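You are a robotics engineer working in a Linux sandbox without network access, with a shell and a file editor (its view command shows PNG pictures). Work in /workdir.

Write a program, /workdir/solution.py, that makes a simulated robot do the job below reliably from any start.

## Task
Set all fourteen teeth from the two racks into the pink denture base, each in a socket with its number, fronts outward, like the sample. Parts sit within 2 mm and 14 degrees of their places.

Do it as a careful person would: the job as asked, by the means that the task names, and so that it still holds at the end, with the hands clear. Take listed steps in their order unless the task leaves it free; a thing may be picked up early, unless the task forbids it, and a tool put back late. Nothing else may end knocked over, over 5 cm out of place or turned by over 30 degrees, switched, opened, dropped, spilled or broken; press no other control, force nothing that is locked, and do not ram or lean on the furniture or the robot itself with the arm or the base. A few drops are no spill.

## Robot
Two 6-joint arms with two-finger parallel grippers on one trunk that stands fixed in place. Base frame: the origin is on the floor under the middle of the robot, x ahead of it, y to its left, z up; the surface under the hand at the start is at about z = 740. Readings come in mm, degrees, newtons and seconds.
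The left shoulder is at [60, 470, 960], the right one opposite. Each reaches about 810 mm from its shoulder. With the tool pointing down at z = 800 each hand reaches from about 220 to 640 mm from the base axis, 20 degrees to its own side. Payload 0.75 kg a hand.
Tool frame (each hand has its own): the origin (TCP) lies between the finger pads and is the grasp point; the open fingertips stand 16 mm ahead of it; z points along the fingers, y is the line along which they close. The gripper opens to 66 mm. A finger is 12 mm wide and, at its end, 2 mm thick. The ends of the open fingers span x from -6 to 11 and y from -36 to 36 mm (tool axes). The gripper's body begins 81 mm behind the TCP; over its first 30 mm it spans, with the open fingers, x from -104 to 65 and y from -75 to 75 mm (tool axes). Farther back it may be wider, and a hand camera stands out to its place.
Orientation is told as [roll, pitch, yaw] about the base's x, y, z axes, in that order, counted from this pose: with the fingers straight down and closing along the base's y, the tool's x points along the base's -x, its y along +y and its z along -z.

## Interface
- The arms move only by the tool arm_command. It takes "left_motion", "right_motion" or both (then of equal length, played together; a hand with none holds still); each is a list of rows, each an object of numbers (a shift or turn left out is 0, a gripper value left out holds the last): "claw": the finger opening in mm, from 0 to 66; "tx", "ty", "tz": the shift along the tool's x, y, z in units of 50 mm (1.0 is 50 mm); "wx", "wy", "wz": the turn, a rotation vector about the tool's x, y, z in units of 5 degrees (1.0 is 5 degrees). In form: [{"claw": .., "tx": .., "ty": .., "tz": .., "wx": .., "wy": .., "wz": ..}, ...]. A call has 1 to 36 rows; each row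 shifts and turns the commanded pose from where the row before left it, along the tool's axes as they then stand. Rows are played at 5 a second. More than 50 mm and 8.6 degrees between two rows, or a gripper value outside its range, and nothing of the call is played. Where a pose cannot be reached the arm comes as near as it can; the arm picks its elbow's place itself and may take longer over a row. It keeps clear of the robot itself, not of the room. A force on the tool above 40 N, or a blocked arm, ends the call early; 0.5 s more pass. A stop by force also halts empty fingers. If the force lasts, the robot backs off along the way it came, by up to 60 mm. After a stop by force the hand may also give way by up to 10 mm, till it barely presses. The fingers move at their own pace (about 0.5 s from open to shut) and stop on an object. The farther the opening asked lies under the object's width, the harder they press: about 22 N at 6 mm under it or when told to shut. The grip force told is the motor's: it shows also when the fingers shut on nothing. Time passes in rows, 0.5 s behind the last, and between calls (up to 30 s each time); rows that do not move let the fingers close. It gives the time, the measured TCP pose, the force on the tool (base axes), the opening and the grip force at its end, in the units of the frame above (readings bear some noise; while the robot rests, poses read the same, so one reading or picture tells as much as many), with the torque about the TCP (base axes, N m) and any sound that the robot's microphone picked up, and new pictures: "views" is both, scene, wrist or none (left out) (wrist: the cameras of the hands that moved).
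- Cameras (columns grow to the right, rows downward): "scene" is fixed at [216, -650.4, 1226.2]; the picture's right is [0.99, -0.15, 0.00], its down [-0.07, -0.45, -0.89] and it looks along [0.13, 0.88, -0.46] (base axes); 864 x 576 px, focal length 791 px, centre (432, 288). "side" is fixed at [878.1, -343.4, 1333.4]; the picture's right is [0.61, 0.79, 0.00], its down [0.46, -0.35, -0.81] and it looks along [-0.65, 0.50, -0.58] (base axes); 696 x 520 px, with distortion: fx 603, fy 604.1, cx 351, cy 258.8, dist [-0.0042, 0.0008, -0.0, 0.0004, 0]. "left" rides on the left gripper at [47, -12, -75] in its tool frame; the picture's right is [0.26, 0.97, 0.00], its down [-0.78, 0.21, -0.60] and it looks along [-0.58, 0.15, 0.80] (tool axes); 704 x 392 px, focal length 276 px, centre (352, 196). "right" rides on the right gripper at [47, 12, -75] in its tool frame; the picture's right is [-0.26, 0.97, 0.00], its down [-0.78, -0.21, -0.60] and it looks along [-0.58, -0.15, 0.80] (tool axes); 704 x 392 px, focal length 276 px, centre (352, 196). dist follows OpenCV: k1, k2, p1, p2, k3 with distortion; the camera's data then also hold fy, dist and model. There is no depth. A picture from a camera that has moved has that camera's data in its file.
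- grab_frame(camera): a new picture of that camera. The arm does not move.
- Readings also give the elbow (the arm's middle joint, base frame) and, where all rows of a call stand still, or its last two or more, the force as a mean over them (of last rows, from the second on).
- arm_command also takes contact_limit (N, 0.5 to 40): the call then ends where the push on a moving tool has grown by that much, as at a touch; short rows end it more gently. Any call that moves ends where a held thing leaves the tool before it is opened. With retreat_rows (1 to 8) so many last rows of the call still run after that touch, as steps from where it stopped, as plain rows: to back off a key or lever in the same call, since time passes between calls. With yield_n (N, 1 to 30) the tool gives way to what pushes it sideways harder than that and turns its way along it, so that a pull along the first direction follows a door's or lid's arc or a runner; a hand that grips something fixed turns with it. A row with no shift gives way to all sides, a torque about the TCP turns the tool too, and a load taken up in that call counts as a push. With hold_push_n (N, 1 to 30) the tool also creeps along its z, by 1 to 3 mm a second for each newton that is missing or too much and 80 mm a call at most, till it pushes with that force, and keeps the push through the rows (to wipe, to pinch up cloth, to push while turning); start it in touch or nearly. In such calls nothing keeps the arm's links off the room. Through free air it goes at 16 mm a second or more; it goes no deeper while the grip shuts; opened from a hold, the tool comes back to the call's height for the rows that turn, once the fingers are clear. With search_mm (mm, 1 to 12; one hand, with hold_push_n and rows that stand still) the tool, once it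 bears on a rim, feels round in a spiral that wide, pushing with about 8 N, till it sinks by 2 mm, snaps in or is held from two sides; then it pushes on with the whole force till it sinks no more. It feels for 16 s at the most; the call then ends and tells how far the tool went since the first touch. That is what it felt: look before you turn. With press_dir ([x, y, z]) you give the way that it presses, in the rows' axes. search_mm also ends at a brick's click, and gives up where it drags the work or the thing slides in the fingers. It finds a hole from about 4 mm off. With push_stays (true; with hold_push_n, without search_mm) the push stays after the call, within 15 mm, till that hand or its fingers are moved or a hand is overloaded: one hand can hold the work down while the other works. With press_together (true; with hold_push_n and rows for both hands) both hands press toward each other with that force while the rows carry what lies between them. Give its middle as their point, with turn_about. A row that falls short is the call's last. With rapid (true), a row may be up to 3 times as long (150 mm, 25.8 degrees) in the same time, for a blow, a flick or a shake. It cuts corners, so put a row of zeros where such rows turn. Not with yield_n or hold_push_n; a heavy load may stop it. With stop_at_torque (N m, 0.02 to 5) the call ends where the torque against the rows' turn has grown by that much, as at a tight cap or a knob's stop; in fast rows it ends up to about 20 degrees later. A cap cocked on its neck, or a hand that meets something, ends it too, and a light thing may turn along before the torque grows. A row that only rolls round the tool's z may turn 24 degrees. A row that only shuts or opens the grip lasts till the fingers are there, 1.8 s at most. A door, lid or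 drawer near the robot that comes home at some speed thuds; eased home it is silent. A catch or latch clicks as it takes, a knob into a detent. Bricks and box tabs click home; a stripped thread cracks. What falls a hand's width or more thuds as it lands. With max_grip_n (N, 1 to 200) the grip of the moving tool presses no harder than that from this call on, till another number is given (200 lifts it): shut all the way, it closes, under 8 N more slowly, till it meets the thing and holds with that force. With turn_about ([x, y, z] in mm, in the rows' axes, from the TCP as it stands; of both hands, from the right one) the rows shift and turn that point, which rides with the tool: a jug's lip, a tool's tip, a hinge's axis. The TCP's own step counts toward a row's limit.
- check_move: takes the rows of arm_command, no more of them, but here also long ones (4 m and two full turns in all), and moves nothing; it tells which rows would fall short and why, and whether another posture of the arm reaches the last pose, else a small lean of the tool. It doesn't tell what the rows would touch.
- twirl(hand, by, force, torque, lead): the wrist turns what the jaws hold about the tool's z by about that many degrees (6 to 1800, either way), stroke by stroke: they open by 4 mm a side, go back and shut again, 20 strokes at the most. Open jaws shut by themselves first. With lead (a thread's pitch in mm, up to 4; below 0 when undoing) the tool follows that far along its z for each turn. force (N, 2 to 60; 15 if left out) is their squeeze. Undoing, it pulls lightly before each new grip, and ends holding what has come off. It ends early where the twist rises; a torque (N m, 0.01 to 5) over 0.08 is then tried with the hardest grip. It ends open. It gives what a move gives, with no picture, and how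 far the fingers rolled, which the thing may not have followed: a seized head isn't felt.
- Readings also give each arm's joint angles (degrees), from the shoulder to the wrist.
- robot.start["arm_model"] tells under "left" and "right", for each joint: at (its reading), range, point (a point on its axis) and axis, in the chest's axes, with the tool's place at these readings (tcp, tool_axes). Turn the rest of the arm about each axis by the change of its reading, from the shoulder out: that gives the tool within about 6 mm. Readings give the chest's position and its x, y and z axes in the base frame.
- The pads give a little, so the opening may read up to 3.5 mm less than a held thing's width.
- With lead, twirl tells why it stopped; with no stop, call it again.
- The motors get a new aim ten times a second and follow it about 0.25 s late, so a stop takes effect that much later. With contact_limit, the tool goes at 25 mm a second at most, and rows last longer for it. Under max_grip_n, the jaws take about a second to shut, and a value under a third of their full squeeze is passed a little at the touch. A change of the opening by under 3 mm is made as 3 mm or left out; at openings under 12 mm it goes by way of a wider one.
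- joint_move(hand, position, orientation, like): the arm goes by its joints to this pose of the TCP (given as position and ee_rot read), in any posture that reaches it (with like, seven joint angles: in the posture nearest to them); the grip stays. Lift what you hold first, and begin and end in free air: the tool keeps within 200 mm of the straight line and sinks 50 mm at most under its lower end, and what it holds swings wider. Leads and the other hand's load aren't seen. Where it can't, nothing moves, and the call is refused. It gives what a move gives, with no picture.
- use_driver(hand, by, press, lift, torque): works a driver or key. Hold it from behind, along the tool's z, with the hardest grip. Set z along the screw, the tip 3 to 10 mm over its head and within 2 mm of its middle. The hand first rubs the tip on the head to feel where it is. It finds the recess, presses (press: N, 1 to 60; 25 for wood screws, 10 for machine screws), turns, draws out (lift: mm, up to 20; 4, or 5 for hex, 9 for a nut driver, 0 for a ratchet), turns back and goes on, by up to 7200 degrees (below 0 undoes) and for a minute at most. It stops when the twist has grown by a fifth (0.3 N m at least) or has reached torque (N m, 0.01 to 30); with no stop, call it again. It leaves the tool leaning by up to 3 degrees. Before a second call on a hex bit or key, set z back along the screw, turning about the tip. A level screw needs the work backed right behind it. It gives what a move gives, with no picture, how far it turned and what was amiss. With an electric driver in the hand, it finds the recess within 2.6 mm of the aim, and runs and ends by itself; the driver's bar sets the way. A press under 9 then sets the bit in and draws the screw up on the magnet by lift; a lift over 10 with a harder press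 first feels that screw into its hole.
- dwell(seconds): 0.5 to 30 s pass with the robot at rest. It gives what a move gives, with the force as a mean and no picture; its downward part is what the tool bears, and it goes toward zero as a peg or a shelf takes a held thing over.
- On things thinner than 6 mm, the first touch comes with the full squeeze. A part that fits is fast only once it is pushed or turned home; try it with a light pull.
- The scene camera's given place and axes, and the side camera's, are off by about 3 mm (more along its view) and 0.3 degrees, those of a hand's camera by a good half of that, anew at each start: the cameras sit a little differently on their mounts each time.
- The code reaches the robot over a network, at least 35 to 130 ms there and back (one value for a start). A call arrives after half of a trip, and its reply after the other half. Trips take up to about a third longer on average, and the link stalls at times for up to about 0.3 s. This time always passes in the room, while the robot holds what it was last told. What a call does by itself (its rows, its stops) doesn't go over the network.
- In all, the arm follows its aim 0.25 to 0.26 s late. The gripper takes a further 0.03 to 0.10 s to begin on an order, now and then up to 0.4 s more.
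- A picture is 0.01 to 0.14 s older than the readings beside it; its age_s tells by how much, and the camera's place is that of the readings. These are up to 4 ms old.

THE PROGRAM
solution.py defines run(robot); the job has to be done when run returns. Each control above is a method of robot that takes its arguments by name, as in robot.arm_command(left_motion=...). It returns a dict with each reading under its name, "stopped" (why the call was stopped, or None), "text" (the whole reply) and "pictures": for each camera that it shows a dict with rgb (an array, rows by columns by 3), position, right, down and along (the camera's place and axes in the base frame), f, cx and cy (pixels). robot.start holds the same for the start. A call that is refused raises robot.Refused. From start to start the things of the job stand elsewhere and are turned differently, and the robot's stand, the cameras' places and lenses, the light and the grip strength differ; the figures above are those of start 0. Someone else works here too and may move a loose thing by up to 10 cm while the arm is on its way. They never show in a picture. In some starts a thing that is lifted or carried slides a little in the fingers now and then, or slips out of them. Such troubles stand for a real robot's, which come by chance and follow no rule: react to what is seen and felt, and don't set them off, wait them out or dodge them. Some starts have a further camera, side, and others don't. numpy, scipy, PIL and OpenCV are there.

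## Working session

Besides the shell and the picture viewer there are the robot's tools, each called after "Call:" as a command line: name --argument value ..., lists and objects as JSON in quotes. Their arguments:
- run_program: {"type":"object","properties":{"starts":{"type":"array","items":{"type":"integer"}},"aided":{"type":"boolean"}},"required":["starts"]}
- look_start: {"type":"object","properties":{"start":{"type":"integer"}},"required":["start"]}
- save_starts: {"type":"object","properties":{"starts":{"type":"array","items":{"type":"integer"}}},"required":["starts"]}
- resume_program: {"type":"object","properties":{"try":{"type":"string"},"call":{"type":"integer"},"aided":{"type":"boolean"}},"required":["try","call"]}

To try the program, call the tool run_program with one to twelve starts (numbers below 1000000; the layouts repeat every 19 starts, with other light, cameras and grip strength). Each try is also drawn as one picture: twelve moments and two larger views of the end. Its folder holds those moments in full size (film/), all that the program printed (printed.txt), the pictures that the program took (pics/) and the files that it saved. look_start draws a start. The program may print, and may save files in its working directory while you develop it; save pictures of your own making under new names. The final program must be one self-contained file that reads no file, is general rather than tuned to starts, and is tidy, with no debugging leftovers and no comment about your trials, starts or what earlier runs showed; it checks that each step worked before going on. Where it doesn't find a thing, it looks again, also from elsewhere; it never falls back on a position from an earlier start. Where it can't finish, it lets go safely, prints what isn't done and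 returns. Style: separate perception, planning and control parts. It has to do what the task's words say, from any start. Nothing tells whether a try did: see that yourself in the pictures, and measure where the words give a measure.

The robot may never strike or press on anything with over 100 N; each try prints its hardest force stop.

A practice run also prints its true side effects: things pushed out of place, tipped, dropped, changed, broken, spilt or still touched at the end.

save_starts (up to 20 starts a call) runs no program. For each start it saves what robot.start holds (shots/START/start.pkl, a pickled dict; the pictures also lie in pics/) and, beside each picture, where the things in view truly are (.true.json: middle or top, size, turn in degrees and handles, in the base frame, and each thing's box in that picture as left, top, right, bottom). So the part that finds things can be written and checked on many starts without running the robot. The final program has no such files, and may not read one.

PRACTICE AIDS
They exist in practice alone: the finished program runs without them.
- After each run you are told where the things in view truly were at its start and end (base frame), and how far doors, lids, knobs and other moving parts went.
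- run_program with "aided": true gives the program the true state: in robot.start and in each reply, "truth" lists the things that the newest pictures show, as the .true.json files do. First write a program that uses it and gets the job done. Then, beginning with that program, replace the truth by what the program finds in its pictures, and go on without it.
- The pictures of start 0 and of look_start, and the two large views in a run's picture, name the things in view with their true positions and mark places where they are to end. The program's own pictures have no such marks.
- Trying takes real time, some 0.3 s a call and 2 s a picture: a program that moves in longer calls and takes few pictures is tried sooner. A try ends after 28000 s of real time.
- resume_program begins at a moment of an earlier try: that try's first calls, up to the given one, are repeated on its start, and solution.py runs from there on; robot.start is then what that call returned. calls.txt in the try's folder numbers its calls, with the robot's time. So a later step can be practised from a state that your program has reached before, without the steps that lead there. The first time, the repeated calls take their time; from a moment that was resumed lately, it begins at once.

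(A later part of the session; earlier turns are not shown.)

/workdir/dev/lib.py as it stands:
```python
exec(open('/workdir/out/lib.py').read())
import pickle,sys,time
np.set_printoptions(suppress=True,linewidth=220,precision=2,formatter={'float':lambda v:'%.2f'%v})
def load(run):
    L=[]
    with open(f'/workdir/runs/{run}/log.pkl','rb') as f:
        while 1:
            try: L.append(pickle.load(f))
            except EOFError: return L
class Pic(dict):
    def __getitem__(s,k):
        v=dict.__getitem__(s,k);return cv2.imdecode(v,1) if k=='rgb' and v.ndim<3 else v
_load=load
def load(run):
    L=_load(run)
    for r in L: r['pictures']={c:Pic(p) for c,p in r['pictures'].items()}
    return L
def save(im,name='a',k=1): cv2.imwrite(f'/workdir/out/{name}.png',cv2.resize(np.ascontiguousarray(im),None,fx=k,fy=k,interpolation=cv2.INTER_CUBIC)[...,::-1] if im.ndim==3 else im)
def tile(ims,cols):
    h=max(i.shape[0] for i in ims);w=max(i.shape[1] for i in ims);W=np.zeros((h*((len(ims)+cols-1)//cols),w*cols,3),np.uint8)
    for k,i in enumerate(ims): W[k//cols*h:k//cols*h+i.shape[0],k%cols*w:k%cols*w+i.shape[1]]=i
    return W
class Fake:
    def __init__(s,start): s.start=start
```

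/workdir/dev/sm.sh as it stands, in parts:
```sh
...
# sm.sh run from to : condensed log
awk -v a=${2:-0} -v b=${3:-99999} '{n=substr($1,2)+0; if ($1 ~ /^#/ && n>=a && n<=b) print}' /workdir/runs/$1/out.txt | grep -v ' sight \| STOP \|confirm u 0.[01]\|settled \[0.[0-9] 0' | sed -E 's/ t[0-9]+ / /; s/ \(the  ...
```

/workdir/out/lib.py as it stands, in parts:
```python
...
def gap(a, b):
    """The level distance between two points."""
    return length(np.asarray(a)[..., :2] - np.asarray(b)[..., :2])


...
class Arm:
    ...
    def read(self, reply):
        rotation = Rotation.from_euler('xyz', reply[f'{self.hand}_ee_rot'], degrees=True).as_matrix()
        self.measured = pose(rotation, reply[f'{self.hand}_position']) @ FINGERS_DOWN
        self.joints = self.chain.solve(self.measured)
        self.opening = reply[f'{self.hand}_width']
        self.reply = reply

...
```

```bash
cd /workdir; sed -i "s/grep -v ' sight /grep -v ' circle \\\\|   sink \\\\| free 0.[0-2]\\\\| hover 0.[3-9]\\\\| sight /" dev/sm.sh; cat dev/sm.sh; W=170 dev/sm.sh 013_start2 0 9999 | grep -v 'examined.* 3 u 0.[01]\|in hand u 0.[01]\|settled \[-\?0.. -\?0.. -\?0' | head -150
```

```text
#!/bin/bash
# sm.sh run from to : condensed log
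awk -v a=${2:-0} -v b=${3:-99999} '{n=substr($1,2)+0; if ($1 ~ /^#/ && n>=a && n<=b) print}' /workdir/runs/$1/out.txt | grep -v ' circle \|   sink \| free 0.[0-2]\| hover 0.[3-9]\| sight \| STOP \|confirm u 0.[01]\|settled \[0.[0-9] 0' | sed -E 's/ t[0-9]+ / /; s/ \(the readings.*//; s/stopped in row//; s/ incisor//; s/\| TRUE/|/; s/the force on the tool passed its limit at//' | cut -c1-${W:-150}
#40 rims [1.5 2.0 3.0 2.0 1.5 2.1 2.2 4.2 2.8 2.3 5.0 4.2 4.1 2.3 3.4] marks 14
#40 base [371.0 60.4 804.5] 84.61724609245226 14
#86 base [370.7 60.5 804.5] 84.61680127264646 missing []
#86 ----- lateral [533.6 -243.5 748.1] for 2 right right lean 22 skew 15  w 5.5
#113 sunk [0.4 0.5 2.4] -> [-0.0 -0.1 -7.2] room 9.8 9.8 4.1
#113 letting go [-0.0 -0.1 -7.2]
#120 seats [('2 right', '0.99 0.1')] stray None | lateral d[1.3 1.9 -0.1] yaw 117 tilt 0
#120 ----- central [568.6 -9.9 748.4] for 1 right left lean 39 skew 0  w 7.1
#128 put down [544.0 244.0 740.0] yaw -165 tilt 0
#132 down [544.2 246.1 739.5] tilt 0.2
#137 ----- canine [400.9 -90.6 748.8] for 3 right right lean 22 skew 0  w 6.5
#162 sunk [0.5 0.7 3.6] -> [-0.1 -0.5 -5.3] room 6.5 3.0 4.9
#163 letting go [0.5 0.3 -3.2]
#170 seats [('3 right', '0.89 1.0')] stray None | canine d[3.7 2.1 0.9] yaw 135 tilt 0
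#170 ----- premolar [485.7 40.1 747.8] for 5 right left lean 15 skew 0  w 5.9
#183 sunk [0.1 -0.4 2.5] -> [-0.2 0.8 -6.2] room 8.2 7.9 4.3
#183 letting go [-0.2 0.8 -6.2]
#188 seats [('5 right', '0.97 0.1')] stray None | premola d[3.3 2.0 -0.1] yaw -26 tilt 0
#188 ----- premolar [410.8 261.1 747.8] for 4 right left lean 8 skew 0  w 8.2
#205 sunk [0.7 -0.7 3.7] -> [-0.3 0.9 -4.8] room 4.2 4.2 7.0
#205 letting go [-0.3 0.9 -4.8]
#210 seats [('4 right', '1.00 0.1')] stray None | premola d[3.8 2.5 -0.1] yaw 146 tilt 1
#210 ----- premolar [350.7 -163.0 747.8] for 5 left right lean 15 skew 0  w 5.9
#238 sunk [1.3 -0.1 2.3] -> [-0.3 -0.7 -6.1] room 10.1 9.9 4.6
#238 letting go [-0.3 -0.7 -6.1]
#245 seats [('5 left', '0.98 0.1')] stray None | premola d[2.8 2.6 -0.1] yaw 12 tilt 0
#245 ----- molar [456.6 31.4 747.7] for 6 left left lean 8 skew 0  w 9.8
#247 confirm u 0.20 [0.5 0.1 -0.0 0.0 0.0 -0.5]
#260 sunk [0.2 -0.7 3.1] -> [-1.4 0.0 -5.3] room 8.3 8.3 8.7
#261 letting go [-0.6 -0.5 -5.8]
#266 seats [('6 left', '1.00 0.1')] stray None | molar d[2.5 3.0 -0.1] yaw -176 tilt 0
#266 ----- central [542.5 245.3 748.8] for 1 right left lean 8 skew 0  w 7.1
#284 sunk [0.5 -0.6 4.1] -> [-0.0 0.1 -5.7] room 8.1 3.4 5.2
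#285 letting go [0.2 -0.7 -4.0]
#290 seats [('1 right', '0.94 0.2')] stray None | central d[4.0 4.4 0.9] yaw 97 tilt 0
#290 ----- central [548.5 -102.0 748.4] for 1 left right lean 22 skew 0 rolling w 5.5
#318 sunk [0.1 0.3 3.7] -> [-0.3 -0.0 -5.8] room 6.2 5.9 4.3
#318 letting go [-0.3 -0.0 -5.8]
#325 seats [('1 left', '1.00 0.7')] stray None | central d[3.8 4.1 0.9] yaw 73 tilt 0
#325 ----- lateral [510.2 19.3 748.1] for 2 left left lean 22 skew 0 rolling w 5.9
#337 hover 0.13 [0.3 0.2 0.1 -0.0 -0.0 0.0]
#343 sunk [0.6 -1.0 4.2] -> [-0.6 1.4 -5.1] room 6.2 6.2 4.6
#344 letting go [-0.7 0.6 -4.9]
#349 seats [('2 left', '1.00 -0.1')] stray None | lateral d[4.4 4.0 -0.1] yaw 52 tilt 0
#349 ----- canine [404.4 -189.4 748.8] for 3 left right lean 15 skew 0 rolling w 6.9
#366 sunk [0.3 0.9 3.4] -> [-0.2 -0.2 -6.6] room 7.5 7.4 5.5
#366 letting go [-0.2 -0.2 -6.6]
#373 seats [('3 left', '1.00 -0.3')] stray None | canine d[3.9 3.0 0.9] yaw 34 tilt 0
#373 ----- premolar [543.0 305.3 747.8] for 4 left left lean 8 skew 0  w 8.2
#382 resight 0.23 0.37 [2.0 -1.7 0.5 -5.8 -2.1 0.7]
#382 TROUBLE the base is no longer where it was
#391 base again [372.7 61.9 804.5] 84.87478774052673 0.4297872340425532
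#394 hover 0.26 [-0.3 -0.0 0.1 -0.0 -0.0 -0.1]
#404 sunk [0.7 -0.8 4.5] -> [-0.2 -0.4 -2.8] room 5.2 5.2 4.6
#410 sunk [0.6 0.4 2.1] -> [0.0 1.3 -2.9] room 5.2 5.2 4.6
#416 sunk [1.1 -0.8 2.9] -> [-0.0 0.7 -2.9] room 5.2 5.2 4.6
#427 sunk [1.5 -0.8 2.5] -> [0.5 0.4 -3.3] room 5.2 5.2 4.6
#427 letting go [0.5 0.4 -3.3]
#432 resight 0.25 0.26 [-0.2 -0.8 -0.2 1.5 0.2 -1.9]
#432 seats [('4 left', '0.00 -0.4')] stray None | premola d[-5.3 0.9 0.9] yaw 16 tilt 14
#433 seats [('4 left', '0.04 -1.0')] stray [-8.7 9.7 -4.3] | premola d[-5.3 0.9 0.9] yaw 16 tilt 14
#434 seats [('4 left', '0.00 -0.8')] stray [-8.2 9.7 -3.5] | premola d[-5.3 0.9 0.9] yaw 16 tilt 14
#435 seats [('4 left', '0.00 -0.8')] stray [-8.4 9.8 -3.5] | premola d[-5.3 0.9 0.9] yaw 16 tilt 14
#435 stray premolar [362.7 54.7 799.0] yaw 113 tilt 84 u 0.49 lead 1.02 | premola d[1.3 1.3 0.0] yaw 114 tilt 84
#435 ----- premolar [362.7 54.7 799.0] for 4 left left lean 54 skew 2  w 5.9
#442 settled [0.9 -0.1 3.4]
#442 TROUBLE the fingers could not be brought round the premolar
#445 ----- premolar [362.4 55.4 799.0] for 4 left left lean -48 skew 2  w 5.9
#447 confirm u 0.51 [-0.5 -0.8 0.0 0.0 0.0 -1.5]
#454 settled [0.3 -0.4 2.4]
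#455 confirm u 0.58 [-0.0 -0.5 0.0 0.0 0.0 1.5]
#457 in hand u 0.21 [-0.3 0.8 -0.1 8.5 -4.9 1.3] tip [-1.0 -0.8 -0.9] w 4.3 tilt 89 | premola d[2.8 3.2 -0.2] yaw 110 tilt 85
#457 put down [541.1 298.3 742.9] yaw 175 tilt 84
#461 down [541.0 309.0 739.5] tilt 83.6
#466 examined premolar [538.1 308.1 743.8] yaw 106 tilt 87 3 u 0.20 lead 1.14 dz -6.6 | premola d[0.9 1.9 0.2] yaw 179 tilt 85
#467 examined premolar [539.5 307.4 743.8] yaw 159 tilt 84 4 u 0.18 lead 1.14 dz -6.7 | premola d[-0.5 2.6 0.2] yaw 179 tilt 85
#468 examined premolar [539.1 307.4 744.0] yaw 159 tilt 85 5 u 0.16 lead 1.37 dz -6.5 | premola d[-0.1 2.6 -0.0] yaw 179 tilt 85
#468 ----- premolar [539.1 307.4 744.0] for 4 left left lean 43 skew 22  w 6.7
#475 settled [1.4 -0.3 2.1]
#478 put down [542.0 306.0 740.0] yaw 0 tilt 0
#482 down [539.4 304.2 740.2] tilt 0.8
#487 ----- premolar [539.6 306.6 748.1] for 4 left left lean 8 skew 0  w 8.2
#503 hover 0.26 [-0.3 -0.3 0.2 0.0 -0.0 -0.0]
#507 sunk [0.4 -0.7 2.8] -> [-0.7 0.4 -4.9] room 4.9 4.9 7.0
#507 letting go [-0.7 0.4 -4.9]
#512 seats [('4 left', '1.00 0.0')] stray None | premola d[1.7 2.9 -0.1] yaw -158 tilt 0
#512 ----- molar [567.2 205.1 747.7] for 7 left left lean 8 skew 0  w 9.8
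#523 free nan
#525 hover 0.26 [0.2 0.2 0.0 0.0 0.0 0.0]
#535 sunk [0.6 -0.6 2.5] -> [0.4 0.4 -5.8] room 5.8 5.8 8.7
#535 letting go [0.4 0.4 -5.8]
#540 seats [('7 left', '1.00 -0.2')] stray None | molar d[1.8 1.9 -0.1] yaw 177 tilt 0
#540 ----- molar [487.5 90.9 747.7] for 7 right left lean 8 skew 0  w 9.0
#544 confirm u 0.21 [0.0 -0.4 -0.0 0.0 0.0 0.3]
#547 resight 0.28 0.31 [0.9 -0.8 2.9 3.4 -1.1 -1.0]
#556 sunk [0.7 -0.8 2.8] -> [-0.1 0.6 -2.7] room 10.1 10.0 7.5
#563 sunk [1.0 -1.1 3.0] -> [0.3 -0.1 -2.7] room 10.1 10.0 7.5
#567 sunk [-0.2 -1.1 2.3] -> [-0.7 -0.3 -2.7] room 10.1 10.0 7.5
#571 sunk [0.7 -1.4 2.6] -> [0.1 -0.3 -3.0] room 10.1 10.0 7.5
#573 resight 0.28 0.32 [0.5 -0.9 0.7 -6.0 -5.0 0.2]
#573 free nan
#575 hover 0.28 [0.2 -0.0 -0.2 0.0 -0.0 -0.0]
#589 sunk [0.9 -0.8 4.0] -> [-0.6 0.9 -3.5] room 9.6 9.5 7.2
#589 letting go [-0.6 0.9 -3.5]
#594 seats [('7 right', '0.88 0.9')] stray [19.9 17.5 5.9] | molar d[0.9 -0.6 2.9] yaw 176 tilt 58
#595 seats [('7 right', '0.89 0.5')] stray [19.3 17.7 5.1] | molar d[0.9 -0.6 2.9] yaw 176 tilt 58
#596 seats [('7 right', '0.89 0.1')] stray [19.3 17.7 5.1] | molar d[0.9 -0.6 2.9] yaw 176 tilt 58
#597 seats [('7 right', '0.89 0.4')] stray [19.5 17.6 5.1] | molar d[0.9 -0.6 2.9] yaw 176 tilt 58
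#597 ----- molar [403.7 223.6 747.7] for 6 right left lean 8 skew 0  w 9.8
#606 resight 0.30 0.11 [1.6 0.7 -3.5 -2.8 6.4 9.2]
#608 hover 0.19 [-0.1 -0.1 0.3 0.0 0.0 0.0]
#617 sunk [0.5 -0.7 3.8] -> [-0.0 0.7 -6.2] room 6.5 6.5 8.7
#617 letting go [-0.0 0.7 -6.2]
#622 seats [('7 right', '0.29 0.1'), ('6 right', '0.99 0.3')] stray [24.7 25.2 3.7] | molar d[1.8 1.5 -0.1] yaw 163 tilt 0
#623 resight 0.30 0.35 [-0.4 -0.1 0.2 0.2 -0.5 -0.3]
#623 seats [('7 right', '0.34 -0.1'), ('6 right', '0.99 -0.0')] stray [24.9 24.8 3.2] | molar d[1.8 1.5 -0.1] yaw 163 tilt 0
#624 seats [('7 right', '0.34 -0.2'), ('6 right', '0.99 -0.1')] stray [25.2 25.4 4.5] | molar d[1.8 1.5 -0.1] yaw 163 tilt 0
#625 seats [('7 right', '0.34 0.0'), ('6 right', '0.98 -0.3')] stray [25.5 25.2 4.1] | molar d[1.8 1.5 -0.1] yaw 163 tilt 0
#625 stray molar [352.4 90.3 808.1] yaw -122 tilt 81 u 0.17 lead 1.21 | molar d[1.6 0.7 -0.1] yaw -117 tilt 81
#625 ----- molar [352.4 90.3 808.1] for 7 right left lean -39 skew 1  w 9.8
#633 confirm u 0.22 [0.1 0.2 0.0 0.0 0.0 -1.4]
#638 hover 0.12 [0.3 0.0 -0.0 0.0 -0.0 0.0]
#652 sunk [1.6 -1.5 3.8] -> [1.3 -1.0 1.1] room 6.4 6.4 8.7
```

```bash
cd /workdir; F='examined.* 3 u 0.[01]\|in hand u 0.[01]\|settled \[-\?0.. -\?0.. -\?0\|letting go'; W=160 dev/sm.sh 013_start4 0 9999 | grep -v "$F" | head -130
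```

```text
#40 rims [1.7 2.0 2.8 3.0 5.4 5.4 3.6 3.6 1.4 5.9 2.3 1.8 2.1 3.6] marks 13
#40 base [485.5 -6.2 804.5] -78.45663170159018 14
#56 examined canine [418.8 89.0 748.1] yaw -128 tilt 0 4 u 0.14 lead 1.29 dz -2.5 | canine d[-9.8 9.0 0.9] yaw -135 tilt 0
#95 base [485.0 -6.5 804.5] -78.45988255628063 missing ['molar']
#95 search [485.0 -6.5 804.5] ['molar']
#105 examined molar [423.8 112.8 744.4] yaw 172 tilt 87 4 u 0.11 lead 1.05 dz -6.3 | molar d[-8.8 10.2 0.6] yaw 73 tilt 83
#106 examined molar [424.3 113.6 744.6] yaw -98 tilt 82 5 u 0.11 lead 1.03 dz -6.3 | molar d[-9.3 9.4 0.4] yaw 73 tilt 83
#107 examined molar [424.0 113.4 743.9] yaw 172 tilt 88 6 u 0.12 lead 1.05 dz -6.6 | molar d[-9.0 9.6 1.1] yaw 73 tilt 83
#107 ----- molar [424.0 113.4 743.9] for 7 left left lean -52 skew 11  w 10.1
#117 in hand u 0.21 [-0.3 0.1 -0.1 6.6 -1.4 8.9] tip [-0.3 -1.4 -0.4] w 7.6 tilt 89 | molar d[-10.2 10.5 0.6] yaw 66 tilt 82
#135 sunk [-0.5 -0.8 3.9] -> [-0.6 0.5 -1.2] room 4.1 4.0 7.6
#145 sunk [0.7 -0.4 2.2] -> [0.4 0.9 -1.9] room 4.1 4.0 7.6
#153 sunk [0.6 -1.1 3.3] -> [-0.0 0.5 -2.3] room 4.1 4.0 7.6
#158 sunk [0.6 -1.2 2.3] -> [0.4 0.2 -1.9] room 4.1 4.0 7.6
#160 free nan
#162 hover 0.13 [-0.4 -0.6 -0.1 0.0 -0.0 0.0]
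#166 sunk [0.4 -0.5 2.3] -> [0.3 0.7 -1.4] room 3.8 3.6 7.6
#181 sunk [0.1 -1.6 3.9] -> [-0.4 -0.1 -3.0] room 3.8 3.6 7.3
#186 seats [('7 left', '0.89 3.0')] stray [-20.9 16.0 8.5] | molar d[-8.3 12.5 2.9] yaw -70 tilt 17
#187 seats [('7 left', '0.89 1.2')] stray [-20.9 16.0 8.5] | molar d[-8.3 12.5 2.9] yaw -70 tilt 17
#188 seats [('7 left', '0.63 2.6')] stray [-20.9 16.0 8.5] | molar d[-8.3 12.5 2.9] yaw -70 tilt 17
#189 seats [('7 left', '0.63 2.7')] stray [-22.3 16.2 9.7] | molar d[-8.3 12.5 2.9] yaw -70 tilt 17
#189 stray molar [496.3 22.3 808.6] yaw 32 tilt 18 u 0.29 lead 1.06 | molar d[-9.3 13.7 -0.6] yaw -70 tilt 17
#189 ----- molar [496.3 22.3 808.6] for 7 left right lean 34 skew 0  w 9.8
#193 confirm u 0.48 [0.3 1.5 0.0 0.0 0.0 -7.9]
#195 confirm u 0.28 [0.0 -0.1 0.0 0.0 0.0 -4.8]
#208 sunk [0.7 0.7 4.1] -> [0.5 0.8 -1.9] room 8.1 8.0 7.3
#215 sunk [0.2 0.1 2.3] -> [0.3 -0.3 -2.1] room 8.1 8.0 7.3
#220 sunk [-0.7 0.4 2.5] -> [-0.8 -0.3 -0.0] room 8.1 8.0 7.3
#226 sunk [-0.4 1.7 4.1] -> [-1.5 0.8 -0.4] room 8.1 8.0 7.3
#240 sunk [0.7 0.6 3.4] -> [0.7 -0.2 -2.4] room 8.2 8.2 7.3
#253 sunk [0.0 1.0 2.6] -> [0.3 -0.7 -2.4] room 8.2 8.2 7.3
#257 sunk [0.1 1.1 2.7] -> [0.1 0.1 -2.4] room 8.2 8.2 7.3
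#264 sunk [-0.6 0.8 4.2] -> [-1.2 0.2 -0.5] room 8.2 8.2 7.3
#285 sunk [-0.0 0.1 3.9] -> [-0.1 -0.3 -0.3] room 8.4 8.4 7.3
#292 sunk [0.6 1.1 2.5] -> [0.2 0.6 -1.0] room 8.4 8.4 7.3
#297 sunk [1.7 -0.0 4.4] -> [1.3 -0.6 -2.9] room 8.4 8.4 7.3
#305 sunk [-0.5 0.9 3.8] -> [-0.9 0.4 -0.3] room 8.4 8.4 7.3
#306 put down [412.0 -142.0 740.0] yaw 105 tilt 0
#310 down [414.4 -144.2 739.2] tilt 0.7
#318 seats [] stray None 
#318 ----- molar [582.1 358.6 747.7] for 7 left left lean 15 skew 0  w 9.0
#329 free nan
#346 sunk [1.6 -1.4 3.5] -> [-0.4 0.7 -6.8] room 10.2 10.2 7.3
#351 seats [('7 left', '0.94 -0.1')] stray None | molar d[-9.3 14.5 -0.1] yaw 20 tilt 0
#351 ----- lateral [516.9 115.2 748.1] for 2 left left lean 15 skew 15  w 5.5
#364 settled [0.8 -0.4 1.4]
#367 put down [388.0 220.0 740.0] yaw 15 tilt 0
#371 down [384.9 219.4 740.1] tilt 0.4
#376 ----- molar [386.2 -105.1 747.7] for 6 right right lean 22 skew 0  w 9.0
#411 sunk [1.2 1.0 6.3] -> [-0.2 -0.5 -5.3] room 9.3 9.3 7.3
#416 seats [('6 right', '0.87 0.8')] stray None | molar d[-5.0 14.9 -0.1] yaw -175 tilt 0
#416 ----- molar [561.0 -232.6 747.8] for 7 right right lean 22 skew 0  w 9.8
#440 sunk [0.3 0.6 3.2] -> [0.0 -0.4 -6.7] room 8.2 8.2 8.6
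#445 seats [('7 right', '1.00 0.2')] stray None | molar d[-5.3 15.1 -0.1] yaw 11 tilt 0
#445 ----- premolar [352.4 153.5 747.8] for 5 right left lean 39 skew 0  w 8.2
#473 sunk [0.4 -0.3 3.3] -> [-1.3 0.7 -3.8] room 7.5 7.5 6.5
#481 seats [('5 right', '0.90 -0.1')] stray None | molar d[3.9 14.5 -0.1] yaw -175 tilt 0
#481 ----- lateral [386.0 219.9 747.5] for 2 left left lean 22 skew 0  w 5.4
#500 sunk [-0.0 -0.4 2.0] -> [-0.5 1.2 -5.4] room 9.9 9.9 3.8
#505 seats [('2 left', '0.81 0.6')] stray None | lateral d[-7.1 12.4 -0.1] yaw -107 tilt 0
#505 ----- central [333.4 -35.1 748.4] for 1 left right lean 15 skew 0 rolling w 5.5
#531 sunk [0.7 0.5 3.9] -> [0.2 -0.2 -5.7] room 5.2 5.2 4.9
#536 seats [('5 right', '0.59 0.9'), ('1 left', '0.57 0.6')] stray None | central d[-6.7 12.0 0.9] yaw -86 tilt 0
#537 resight 0.30 0.11 [-5.3 3.7 -10.4 5.3 1.8 5.3]
#537 seats [('1 left', '0.77 0.5')] stray None | central d[-6.7 12.0 0.9] yaw -86 tilt 0
#537 ----- premolar [546.3 131.6 747.8] for 5 left left lean 15 skew 0  w 5.9
#550 resight 0.09 0.06 [12.9 4.9 -12.6 1.0 4.4 6.9]
#552 hover 0.19 [0.1 0.2 0.1 -0.0 0.0 0.0]
#568 sunk [-0.4 -1.0 1.4] -> [-0.5 1.1 -6.3] room 9.7 9.5 4.6
#572 resight 0.24 0.37 [-3.5 1.3 2.2 0.4 1.1 3.9]
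#573 resight 0.19 0.15 [-1.3 1.5 -7.9 8.3 -0.7 3.0]
#573 seats [('5 left', '1.00 0.9')] stray [-1.3 28.8 -10.4] | premola d[-8.6 12.7 -0.1] yaw 35 tilt 0
#574 resight 0.21 0.10 [-3.6 -5.7 1.3 5.2 6.0 9.9]
#574 seats [('5 left', '1.00 0.3')] stray [-1.3 28.8 -10.4] | premola d[-8.6 12.7 -0.1] yaw 35 tilt 0
#575 seats [('5 left', '0.98 0.8')] stray [-1.3 28.8 -10.4] | premola d[-8.6 12.7 -0.1] yaw 35 tilt 0
#576 resight 0.22 0.41 [-1.8 1.4 0.2 1.0 -0.3 4.0]
#576 TROUBLE the base is no longer where it was
#585 base again [486.2 -5.0 804.5] -74.50002509311747 0.46726190476190477
#585 ----- premolar [551.7 79.9 747.8] for 4 left left lean 15 skew 0  w 5.9
#602 sunk [0.7 -0.9 4.2] -> [0.7 -0.7 -0.1] room 6.9 3.0 4.6
#616 sunk [-0.2 -0.6 2.9] -> [-0.3 0.9 -6.7] room 6.9 3.0 4.6
#621 resight 0.27 0.09 [-3.6 -0.6 -1.6 -2.9 -3.4 -12.4]
#622 resight 0.27 0.34 [-0.4 -0.7 -0.3 0.3 -1.1 -1.3]
#622 seats [('5 left', '0.00 -0.2'), ('4 left', '0.99 1.3')] stray None | premola d[-7.4 13.3 -0.1] yaw -138 tilt 0
#623 seats [('5 left', '0.00 0.4'), ('4 left', '0.99 1.0')] stray None | premola d[-7.4 13.3 -0.1] yaw -138 tilt 0
#624 seats [('5 left', '0.00 0.4'), ('4 left', '0.85 0.9')] stray None | premola d[-7.4 13.3 -0.1] yaw -138 tilt 0
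#625 seats [('5 left', '0.00 0.3'), ('4 left', '0.85 0.8')] stray None | premola d[-7.4 13.3 -0.1] yaw -138 tilt 0
#625 search [486.2 -5.0 804.5] ['premolar']
```

```bash
cd /workdir; F='examined.* 3 u 0.[01]\|in hand u 0.[01]\|settled \[-\?0.. -\?0.. -\?0\|letting go'; W=160 dev/sm.sh 013_start6 0 9999 | grep -v "$F" | head -130
```

```text
#40 rims [2.0 2.5 4.5 1.9 2.0 2.0 4.1 5.0 1.7 2.7 3.0 4.6 3.7 4.5 2.8 3.7] marks 12
#40 base [324.0 61.6 804.5] -40.3186185386058 12
#56 examined central [362.6 190.7 748.5] yaw -34 tilt 0 4 u 0.12 lead 1.29 dz -2.6 | central d[-2.6 0.3 0.5] yaw -35 tilt 0
#72 examined molar [422.2 35.6 748.1] yaw 49 tilt 0 4 u 0.15 lead 1.30 dz -1.3 | molar d[-1.2 1.4 -0.1] yaw 49 tilt 0
#86 base [323.7 61.9 804.5] -40.3172254625166 missing []
#86 ----- molar [455.7 1.4 747.8] for 7 right left lean 15 skew 0  w 9.8
#90 confirm u 0.26 [-0.2 0.3 0.0 0.0 0.0 -0.6]
#111 sunk [1.0 -0.9 3.3] -> [-1.0 0.5 -5.7] room 7.8 7.7 8.6
#116 seats [('7 right', '1.00 0.5')] stray [-13.7 29.3 -8.8] | molar d[-1.0 1.5 -0.1] yaw 46 tilt 0
#117 seats [('7 right', '1.00 0.3')] stray [-12.6 36.6 -4.6] | molar d[-1.0 1.5 -0.1] yaw 46 tilt 0
#118 seats [('7 right', '0.99 0.3')] stray [-6.2 25.3 -1.8] | molar d[-1.0 1.5 -0.1] yaw 46 tilt 0
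#119 seats [('7 right', '0.85 0.4')] stray [37.4 -2.2 -0.8] | molar d[-1.0 1.5 -0.1] yaw 46 tilt 0
#119 ----- lateral [467.0 357.9 748.1] for 2 left left lean 8 skew 0  w 5.4
#128 free nan
#143 sunk [0.3 -1.1 4.1] -> [-0.5 0.5 -6.9] room 10.5 10.4 3.7
#148 seats [('2 left', '0.97 0.0')] stray [25.5 -27.7 -4.9] | lateral d[-1.3 0.6 -0.1] yaw -73 tilt 0
#149 seats [('2 left', '1.00 0.6')] stray [25.5 -27.7 -4.9] | lateral d[-1.3 0.6 -0.1] yaw -73 tilt 0
#150 seats [('2 left', '0.97 0.4')] stray [25.5 -27.7 -4.9] | lateral d[-1.3 0.6 -0.1] yaw -73 tilt 0
#151 seats [('2 left', '0.97 0.3')] stray [25.5 -27.7 -4.9] | lateral d[-1.3 0.6 -0.1] yaw -73 tilt 0
#151 ----- canine [474.0 225.7 748.8] for 3 left left lean 8 skew 0 rolling w 6.9
#169 sunk [0.2 -0.9 2.6] -> [-0.6 1.0 -5.5] room 6.0 6.0 5.4
#174 seats [('3 left', '0.93 0.3')] stray None | canine d[-1.4 1.3 0.9] yaw -91 tilt 0
#174 ----- premolar [314.3 180.5 747.8] for 5 left left lean 8 skew 0  w 5.9
#189 sunk [0.7 -1.2 3.9] -> [-0.5 0.7 -5.4] room 9.3 9.2 4.5
#194 seats [('5 left', '0.91 0.6')] stray None | premola d[-0.7 0.7 -0.1] yaw 69 tilt 0
#194 ----- premolar [497.6 56.7 747.8] for 4 left left lean 22 skew 0  w 8.2
#220 sunk [0.6 -0.8 2.6] -> [-0.0 1.1 -4.7] room 4.8 4.8 6.8
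#225 seats [('4 left', '0.97 1.4')] stray None | premola d[-0.5 0.7 -0.1] yaw 77 tilt 0
#225 ----- premolar [425.9 86.2 747.8] for 5 right left lean 8 skew 0  w 8.2
#249 sunk [0.7 -0.6 3.6] -> [-0.1 0.8 -6.1] room 9.0 8.9 6.8
#254 seats [('5 right', '1.00 0.3')] stray [25.4 -26.5 -5.3] | premola d[-1.1 1.6 -0.1] yaw 30 tilt 0
#255 seats [('5 right', '1.00 0.3')] stray [25.4 -26.5 -5.3] | premola d[-1.1 1.6 -0.1] yaw 30 tilt 0
#256 seats [('5 right', '0.70 0.3')] stray [25.4 -26.5 -5.3] | premola d[-1.1 1.6 -0.1] yaw 30 tilt 0
#257 seats [('5 right', '0.70 0.4')] stray [25.4 -26.5 -5.3] | premola d[-1.1 1.6 -0.1] yaw 30 tilt 0
#257 ----- molar [471.3 59.4 747.7] for 7 left left lean 8 skew 0  w 9.0
#279 sunk [0.4 -0.3 2.8] -> [-1.2 0.8 -6.2] room 10.5 10.4 7.3
#285 seats [('7 left', '0.99 0.1')] stray [-5.4 37.4 -6.7] | molar d[-1.3 0.1 -0.1] yaw 54 tilt 0
#286 seats [('7 left', '0.99 0.2')] stray [-5.4 37.4 -6.7] | molar d[-1.3 0.1 -0.1] yaw 54 tilt 0
#287 seats [('7 left', '0.98 0.2')] stray [-5.4 37.4 -6.7] | molar d[-1.3 0.1 -0.1] yaw 54 tilt 0
#288 seats [('7 left', '0.98 0.2')] stray [-5.4 37.4 -6.7] | molar d[-1.3 0.1 -0.1] yaw 54 tilt 0
#288 ----- molar [356.6 359.1 747.7] for 6 left left lean 8 skew 0  w 9.8
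#311 sunk [0.4 -0.4 3.1] -> [-0.7 -0.1 -6.0] room 5.0 5.0 8.5
#316 seats [('6 left', '1.00 -0.2')] stray None | molar d[-1.6 0.7 -0.1] yaw 61 tilt 0
#316 ----- molar [421.8 35.9 747.8] for 6 right left lean 8 skew 0  w 9.8
#331 sunk [0.8 -1.0 4.0] -> [-0.6 0.3 -6.1] room 6.2 6.2 8.6
#336 seats [('6 right', '1.00 0.2')] stray [-14.4 28.5 -9.1] | molar d[-1.4 1.5 -0.1] yaw 39 tilt 0
#337 seats [('6 right', '1.00 0.1')] stray [-13.6 35.6 -4.8] | molar d[-1.4 1.5 -0.1] yaw 39 tilt 0
#338 seats [('6 right', '1.00 0.1')] stray [-4.5 24.3 -0.4] | molar d[-1.4 1.5 -0.1] yaw 39 tilt 0
#339 seats [('6 right', '1.00 0.1')] stray [37.3 -0.8 -3.2] | molar d[-1.4 1.5 -0.1] yaw 39 tilt 0
#339 ----- lateral [491.0 -202.0 748.1] for 2 right right lean 8 skew 0  w 5.4
#358 sunk [0.4 1.1 3.9] -> [-0.5 -0.4 -5.8] room 11.0 11.0 3.7
#365 seats [('2 right', '0.99 0.2')] stray [-15.1 32.3 -4.4] | lateral d[-1.0 0.6 -0.1] yaw -7 tilt 0
#366 seats [('2 right', '1.00 0.1')] stray [-14.8 30.1 -7.0] | lateral d[-1.0 0.6 -0.1] yaw -7 tilt 0
#367 seats [('2 right', '0.99 0.2')] stray [-14.8 30.1 -7.0] | lateral d[-1.0 0.6 -0.1] yaw -7 tilt 0
#368 seats [('2 right', '0.99 0.3')] stray [-14.8 30.1 -7.0] | lateral d[-1.0 0.6 -0.1] yaw -7 tilt 0
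#368 ----- canine [555.9 -14.8 748.8] for 3 right left lean 39 skew 15 rolling w 6.9
#388 sunk [0.5 -0.5 3.0] -> [-2.0 -0.7 -4.3] room 4.5 4.5 5.5
#396 seats [('3 right', '0.93 0.1')] stray [-15.5 34.8 -4.0] | canine d[-0.4 0.3 0.9] yaw 14 tilt 0
#397 resight 0.27 0.06 [2.5 0.2 -8.3 2.6 2.5 5.4]
#397 seats [('3 right', '1.00 0.1')] stray [-15.5 34.8 -4.0] | canine d[-0.4 0.3 0.9] yaw 14 tilt 0
#398 seats [('3 right', '1.00 0.1')] stray [-15.5 34.8 -4.0] | canine d[-0.4 0.3 0.9] yaw 14 tilt 0
#399 seats [('3 right', '1.00 0.1')] stray [-15.5 34.8 -4.0] | canine d[-0.4 0.3 0.9] yaw 14 tilt 0
#399 ----- premolar [505.7 -72.2 747.8] for 4 right right lean 8 skew 0  w 8.2
#408 resight 0.27 0.22 [3.6 4.9 -16.2 21.1 -11.4 4.3]
#410 hover 0.26 [-0.1 -0.1 0.3 -0.0 0.0 0.0]
#417 sunk [0.5 0.7 3.9] -> [-0.2 -0.9 -4.5] room 4.6 4.6 6.8
#423 resight 0.29 0.38 [-0.4 0.5 1.7 1.6 -0.1 -0.4]
#424 seats [('4 right', '0.68 -0.1')] stray [-18.8 36.7 -9.2] | premola d[-0.6 1.0 -0.1] yaw 24 tilt 0
#425 seats [('4 right', '1.00 0.2')] stray [-18.8 36.7 -9.2] | premola d[-0.6 1.0 -0.1] yaw 24 tilt 0
#426 resight 0.26 0.04 [3.6 0.9 -9.5 2.1 2.3 1.6]
#426 seats [('4 right', '1.00 0.1')] stray [-18.8 36.7 -9.2] | premola d[-0.6 1.0 -0.1] yaw 24 tilt 0
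#427 seats [('4 right', '1.00 0.1')] stray [-18.8 36.7 -9.2] | premola d[-0.6 1.0 -0.1] yaw 24 tilt 0
#427 ----- central [501.3 254.9 748.4] for 1 left left lean 8 skew 0  w 7.1
#434 resight 0.26 0.14 [0.7 7.8 -25.1 -4.6 5.8 -7.8]
#436 hover 0.12 [-0.4 0.2 0.0 -0.0 0.0 -0.0]
#441 sunk [0.3 -0.5 3.0] -> [-0.9 0.7 -5.8] room 8.3 3.4 5.2
#446 resight 0.25 0.15 [-3.6 -1.1 -7.3 1.0 -0.2 -8.6]
#447 resight 0.23 0.32 [-2.1 -0.8 0.3 -2.1 0.6 -2.5]
#447 TROUBLE the base is no longer where it was
#456 base again [321.7 62.6 804.5] -42.51147778591949 0.32706766917293234
#456 ----- central [362.0 191.0 748.4] for 1 right left lean 8 skew 0  w 7.1
#467 hover 0.15 [0.5 0.3 0.1 0.0 0.0 0.0]
#475 sunk [0.2 -0.5 3.0] -> [0.8 0.5 -5.9] room 6.1 2.8 5.3
#479 TROUBLE the left arm stopped:  1 (left hand):  45 N
#483 in hand u 68.82 [1.1 -0.0 0.3 -6.9 -37.2 4.9] tip [-7.9 1.9 -0.6] w 10.8 tilt 29 | molar d[-17.4 30.1 -36.2] yaw 43 tilt 0
#483 free 1.00
#484 in hand u 66.92 [0.8 -0.0 0.0 -6.2 -37.3 3.2] tip [-8.1 1.6 -1.0] w 10.8 tilt 29 | molar d[-19.0 31.0 -38.0] yaw 43 tilt 0
#484 free 1.00
#485 in hand u 43.26 [1.1 0.0 0.1 -6.5 -37.1 7.1] tip [-7.9 2.0 -0.8] w 10.8 tilt 29 | molar d[-19.0 31.2 -38.5] yaw 43 tilt 0
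#485 free 1.00
#485 put down [326.0 210.0 740.0] yaw 135 tilt 0
#488 down [323.6 214.0 735.5] tilt 1.7
#496 resight 0.25 0.05 [-3.3 -1.8 -2.3 4.8 1.9 4.5]
#496 seats [] stray [-10.6 35.8 -0.4] 
#497 seats [] stray [-10.6 35.8 -0.4] 
#498 resight 0.23 0.14 [1.4 0.6 -7.0 -12.0 -3.2 -6.4]
#498 seats [] stray [-10.6 35.8 -0.4] 
#498 stray central [338.0 98.7 801.7] yaw 141 tilt 80 u 0.50 lead 1.05 | molar d[-27.0 -4.7 3.3] yaw 52 tilt 0
#498 search [321.7 62.6 804.5] ['central']
#503 resight 0.29 0.10 [-0.6 0.0 -7.0 -2.6 -1.3 -0.7]
#505 resight 0.22 0.13 [10.9 1.8 -10.2 4.2 3.9 5.4]
#505 seats [] stray [-12.0 34.9 -2.6] 
#506 resight 0.28 0.15 [-1.3 -1.4 -5.1 2.5 2.7 0.5]
#506 seats [] stray [-12.0 34.9 -2.6] 
#507 resight 0.25 0.11 [-2.4 -4.9 -5.2 0.0 -5.2 -7.9]
#507 seats [] stray [-12.0 34.9 -2.6] 
#507 stray central [336.5 98.5 799.5] yaw -138 tilt 75 u 0.51 lead 1.03 | molar d[-25.5 -4.5 5.5] yaw 52 tilt 0
#523 search [321.7 62.6 804.5] ['central']
#543 examined lateral [406.9 -141.0 751.6] yaw -79 tilt 122 3 u 0.60 lead 1.01 dz 2.1 | premola d[-77.9 183.0 53.4] yaw 20 tilt 0
#546 resight 0.27 0.28 [-1.3 -0.0 1.5 1.9 -1.0 -0.9]
#548 seats [] stray [-18.4 30.4 -11.1] 
#549 resight 0.24 0.03 [-3.5 -1.9 -5.1 5.6 2.3 -4.3]
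#549 seats [] stray [-18.4 30.4 -11.1] 
#550 resight 0.29 0.11 [-3.3 0.5 -8.6 -4.1 -2.2 3.0]
#550 seats [] stray [-18.4 30.4 -11.1] 
#550 stray central [329.2 97.5 793.4] yaw -116 tilt 66 u 0.37 lead 1.01 | molar d[-18.2 -3.5 11.6] yaw 52 tilt 0
#550 search [321.7 62.6 804.5] ['central']
```

```bash
cd /workdir; F='examined.* 3 u 0.[01]\|in hand u 0.[01]\|settled \[-\?0.. -\?0.. -\?0\|letting go'; W=160 dev/sm.sh 013_start12 0 9999 | grep -v "$F" | head -130
```

```text
#40 rims [3.2 2.9 3.3 3.7 4.0 4.8 3.9 3.2 1.5 1.8 1.7 5.2 1.8 2.9 3.1] marks 14
#40 base [514.1 11.8 804.5] -52.988742777668655 13
#84 examined central [606.8 102.9 748.4] yaw -24 tilt 0 4 u 0.14 lead 1.22 dz -1.3 | central d[-4.8 2.1 0.6] yaw -25 tilt 0
#85 examined central [607.0 102.6 748.1] yaw -25 tilt 0 5 u 0.15 lead 1.13 dz -1.3 | central d[-5.0 2.4 0.9] yaw -25 tilt 0
#86 examined central [607.0 102.5 748.3] yaw -24 tilt 0 6 u 0.17 lead 1.07 dz -1.2 | central d[-5.0 2.5 0.7] yaw -25 tilt 0
#89 base [513.6 11.7 804.5] -53.00901977831884 missing ['molar']
#89 search [513.6 11.7 804.5] ['molar']
#96 ----- canine [400.8 -36.5 748.8] for 3 left right lean 8 skew 0  w 6.5
#104 confirm u 0.21 [-0.3 -0.1 -0.0 0.0 0.0 1.1]
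#106 put down [438.0 -96.0 740.0] yaw -150 tilt 0
#110 down [437.3 -96.2 739.9] tilt 0.6
#115 ----- canine [430.7 -90.6 743.2] for 3 left left lean -52 skew 13  w 6.6
#124 settled [1.0 -0.5 2.8]
#125 confirm u 0.20 [0.4 -0.7 -0.0 0.0 0.0 0.3]
#127 put down [457.3 103.7 742.3] yaw 149 tilt 82
#132 down [455.1 109.0 738.9] tilt 81.5
#138 examined canine [459.6 116.6 743.7] yaw 152 tilt 81 4 u 0.16 lead 1.43 dz -7.6 | canine d[-3.6 2.4 -0.7] yaw 160 tilt 81
#138 ----- molar [461.6 -224.9 747.8] for 7 right right lean -26 skew 0  w 9.8
#146 put down [410.0 -138.0 740.0] yaw -30 tilt 0
#150 down [404.1 -140.8 739.3] tilt 0.6
#155 ----- canine [459.6 116.6 743.7] for 3 right left lean 39 skew 6  w 6.5
#159 confirm u 0.20 [-0.3 -0.2 0.0 0.0 0.0 1.4]
#162 settled [1.4 -0.1 2.8]
#162 TROUBLE the fingers could not be brought round the canine
#165 ----- canine [459.3 116.5 743.7] for 3 left left lean -39 skew 6  w 6.5
#170 settled [1.0 0.3 1.5]
#173 put down [434.0 172.0 740.0] yaw 165 tilt 0
#177 down [433.3 175.0 739.7] tilt 0.7
#182 ----- lateral [373.1 117.2 748.1] for 2 right right lean 28 skew 0  w 5.4
#204 sunk [0.2 0.6 2.8] -> [-0.3 0.1 -5.5] room 9.7 9.7 3.5
#209 seats [('2 right', '0.59 0.2')] stray None | lateral d[-2.8 3.2 -0.1] yaw -20 tilt 0
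#210 seats [('2 right', '0.68 0.2')] stray [37.1 -19.0 8.3] | lateral d[-2.8 3.2 -0.1] yaw -20 tilt 0
#211 seats [('2 right', '0.68 0.2')] stray [37.1 -19.0 8.3] | lateral d[-2.8 3.2 -0.1] yaw -20 tilt 0
#212 seats [('2 right', '0.68 0.3')] stray [37.1 -19.0 8.3] | lateral d[-2.8 3.2 -0.1] yaw -20 tilt 0
#212 ----- central [605.9 101.9 748.4] for 1 right left lean 28 skew 0 rolling w 5.5
#233 sunk [0.3 0.0 2.2] -> [0.2 0.4 -5.0] room 6.5 6.5 4.5
#238 seats [('1 right', '0.87 0.3')] stray None | lateral d[3.9 -0.8 -0.1] yaw -20 tilt 0
#238 ----- canine [473.0 -160.8 748.8] for 3 right right lean 34 skew 0 rolling w 6.9
#258 sunk [0.5 0.7 3.7] -> [-0.9 -0.0 -3.1] room 4.2 4.2 5.4
#268 sunk [0.7 0.7 3.7] -> [-0.4 -0.1 -3.2] room 4.2 4.2 5.4
#283 sunk [1.0 1.0 3.2] -> [0.1 0.3 -3.3] room 4.2 4.2 5.4
#288 seats [('1 right', '0.60 0.6'), ('3 right', '1.00 0.3')] stray None | canine d[-2.1 3.6 0.9] yaw -1 tilt 0
#289 seats [('3 right', '1.00 0.4')] stray None | canine d[-2.1 3.6 0.9] yaw -1 tilt 0
#289 ----- premolar [375.5 -80.1 747.8] for 5 right right lean 28 skew 0  w 8.2
#302 settled [-0.3 -0.5 -3.3]
#302 TROUBLE the fingers could not be brought round the premolar
#305 ----- premolar [608.7 -34.3 747.8] for 5 right right lean 39 skew 30  w 8.1
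#325 sunk [0.3 0.4 3.1] -> [-0.2 -0.5 -4.6] room 4.5 3.2 6.1
#332 seats [('1 right', '0.51 0.2'), ('5 right', '0.93 0.2')] stray None | premola d[-2.8 3.1 -0.1] yaw 18 tilt 0
#333 seats [('5 right', '0.94 0.2')] stray None | premola d[-2.8 3.1 -0.1] yaw 18 tilt 0
#333 ----- premolar [561.0 -250.8 747.8] for 4 right right lean 34 skew 0  w 8.2
#358 sunk [0.2 0.2 2.8] -> [-0.5 -0.0 -5.5] room 6.9 6.9 6.7
#361 TROUBLE the right arm stopped:  1 (right hand): the held thing left the tool; the commanded pose is now the measured one
#364 ----- molar [408.0 -139.9 747.6] for 7 right right lean 34 skew 0  w 9.8
#385 sunk [0.7 0.4 4.1] -> [-0.4 -0.5 -6.3] room 8.4 8.4 8.6
#390 seats [('7 right', '0.92 -0.1')] stray None | molar d[-2.9 3.5 -0.1] yaw -147 tilt 0
#390 ----- molar [576.5 -123.4 747.7] for 6 right right lean 28 skew 0  w 9.8
#409 hover 0.17 [-0.2 0.4 0.2 0.0 -0.0 0.0]
#425 sunk [0.5 0.4 4.4] -> [0.4 0.2 -5.7] room 6.5 6.5 8.6
#430 seats [('6 right', '0.98 -0.1')] stray None | molar d[-3.0 3.7 -0.1] yaw 27 tilt 0
#430 ----- canine [431.9 172.5 748.9] for 3 left left lean 22 skew 0  w 6.5
#453 sunk [0.2 -0.8 4.2] -> [-0.3 0.6 -6.4] room 8.6 8.4 4.8
#458 resight 0.30 0.29 [-0.6 1.0 1.2 0.0 0.4 0.1]
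#458 seats [('3 left', '0.79 1.0')] stray None | canine d[-2.6 3.3 0.9] yaw -104 tilt 0
#458 ----- lateral [607.8 -156.6 748.1] for 2 left right lean 34 skew 0 rolling w 5.9
#473 put down [422.0 -146.0 740.0] yaw -45 tilt 0
#477 down [420.2 -145.5 739.5] tilt 0.3
#482 search [421.6 -145.5 749.5] ['lateral']
#492 seats [] stray None 
#503 examined central [423.3 -158.8 742.7] yaw -112 tilt 87 4 u 0.19 lead 1.10 dz -8.1 | lateral d[-1.3 4.8 -0.7] yaw -157 tilt 84
#504 examined central [423.1 -158.4 742.8] yaw -115 tilt 84 5 u 0.19 lead 1.13 dz -8.1 | lateral d[-1.1 4.4 -0.8] yaw -157 tilt 84
#505 examined central [423.4 -158.5 742.8] yaw -114 tilt 85 6 u 0.19 lead 1.13 dz -8.1 | lateral d[-1.4 4.5 -0.8] yaw -157 tilt 84
#524 examined central [541.4 220.6 742.0] yaw -114 tilt 107 5 u 0.13 lead 1.31 dz -7.2 | central d[-4.4 2.4 1.0] yaw -118 tilt 108
#531 examined central [423.2 -158.5 742.4] yaw -115 tilt 86 5 u 0.17 lead 1.24 dz -8.2 | lateral d[-1.2 4.5 -0.4] yaw -157 tilt 84
#532 examined central [423.3 -158.5 742.4] yaw -114 tilt 86 6 u 0.18 lead 1.21 dz -8.2 | lateral d[-1.3 4.5 -0.4] yaw -157 tilt 84
#537 examined lateral [422.8 -157.8 742.2] yaw -114 tilt 83 5 u 0.22 lead 1.34 dz -8.1 | lateral d[-0.8 3.8 -0.2] yaw -157 tilt 84
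#537 ----- lateral [422.8 -157.8 742.2] for 2 left right lean 95 skew 5 rolling w 5.9
```

```bash
cd /workdir; export OMP_NUM_THREADS=1 OPENBLAS_NUM_THREADS=1; cat dev/h6.py; cat > dev/i3.py <<'EOF'
exec(open('/workdir/dev/kv.py').read())
for run in sys.argv[1:]:
  L=load(run);last=None;print(run)
  for n,r in enumerate(L):
    for t in r.get('truth') or []:
      if 'base' in t['name']:
        if n==0: print({k:v for k,v in t.items()})
        c=np.r_[t['centre'][:2],t['yaw']]
        if last is not None and (gap(c,last)>0.8 or abs(c[2]-last[2])>0.6): print('  ',m,'->',n,c-last)
        last=c;m=n
EOF
python3 dev/i3.py 013_start{1,2,4,6,7,12}
```

```text
exec(open('/workdir/dev/kv.py').read())
L,K,ch=keeps(sys.argv[1]);a,b=map(int,sys.argv[2:4]);cal={}
for k in K:
    for d in k.get('views',[]):
        if k['n']<=b or d['hand'] not in cal: c=Calibration(ch[d['hand']],d['cal'][1]);c.values=d['cal'][0];cal[d['hand']]=c
for n in range(a,b+1):
    r=L[n];h='left' if 'left_motion' in r['kw'] else 'right' if 'right_motion' in r['kw'] else None
    if not h: print(n,r['call']);continue
    rows=r['kw'][h+'_motion'];j=ch[h].solve(measured(r,h));T=cal[h].tool(j);low=carry(T,finger_points(r[h+'_width']))[:,2].min();body=carry(T,BODY_POINTS)[:,2].min()
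    print(n,h[0],len(rows),'mm',np.array([50*length([x['tx'],x['ty'],x['tz']]) for x in rows[:4]]).round(1),rows[0].get('claw',''),'tip',carry(T,FINGERTIP).round(1),'low %.1f body %.0f w %.1f'%(low,body,r[h+'_width']),'F',np.array(r[h+'_force']).round(),(r['stopped'] or '')[60:80])
013_start1
{'name': 'pink denture base', 'centre': [449.0, 97.0, 772.0], 'size': [100.0, 100.0, 64.0], 'yaw': 93.0, 'tilt': 0, 'foot_top_z': [740.0, 804.0]}
   223 -> 224 [4.00 2.00 -6.00]
013_start2
{'name': 'pink denture base', 'centre': [373.0, 63.0, 772.0], 'size': [100.0, 100.0, 64.0], 'yaw': 85.0, 'tilt': 0, 'foot_top_z': [740.0, 804.0]}
   164 -> 165 [1.00 0.00 -2.00]
   286 -> 287 [1.00 1.00 2.00]
   633 -> 634 [0.00 0.00 -1.00]
013_start4
{'name': 'pink denture base', 'centre': [476.0, 6.0, 772.0], 'size': [100.0, 100.0, 64.0], 'yaw': -78.0, 'tilt': 0, 'foot_top_z': [740.0, 804.0]}
   158 -> 159 [0.00 0.00 1.00]
   182 -> 183 [2.00 1.00 3.00]
   618 -> 619 [0.00 1.00 -1.00]
013_start6
{'name': 'pink denture base', 'centre': [323.0, 62.0, 772.0], 'size': [100.0, 100.0, 64.0], 'yaw': -40.0, 'tilt': 0, 'foot_top_z': [740.0, 804.0]}
   247 -> 248 [0.00 1.00 0.00]
   443 -> 444 [-2.00 0.00 -2.00]
   478 -> 479 [-1.00 0.00 -1.00]
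013_start7
{'name': 'pink denture base', 'centre': [387.0, 53.0, 772.0], 'size': [100.0, 100.0, 64.0], 'yaw': 8.0, 'tilt': 0, 'foot_top_z': [740.0, 804.0]}
   196 -> 197 [-1.00 0.00 -1.00]
   255 -> 256 [0.00 -1.00 1.00]
   366 -> 367 [1.00 -1.00 1.00]
013_start12
{'name': 'pink denture base', 'centre': [511.0, 15.0, 772.0], 'size': [100.0, 100.0, 64.0], 'yaw': -53.0, 'tilt': 0, 'foot_top_z': [740.0, 804.0]}
```

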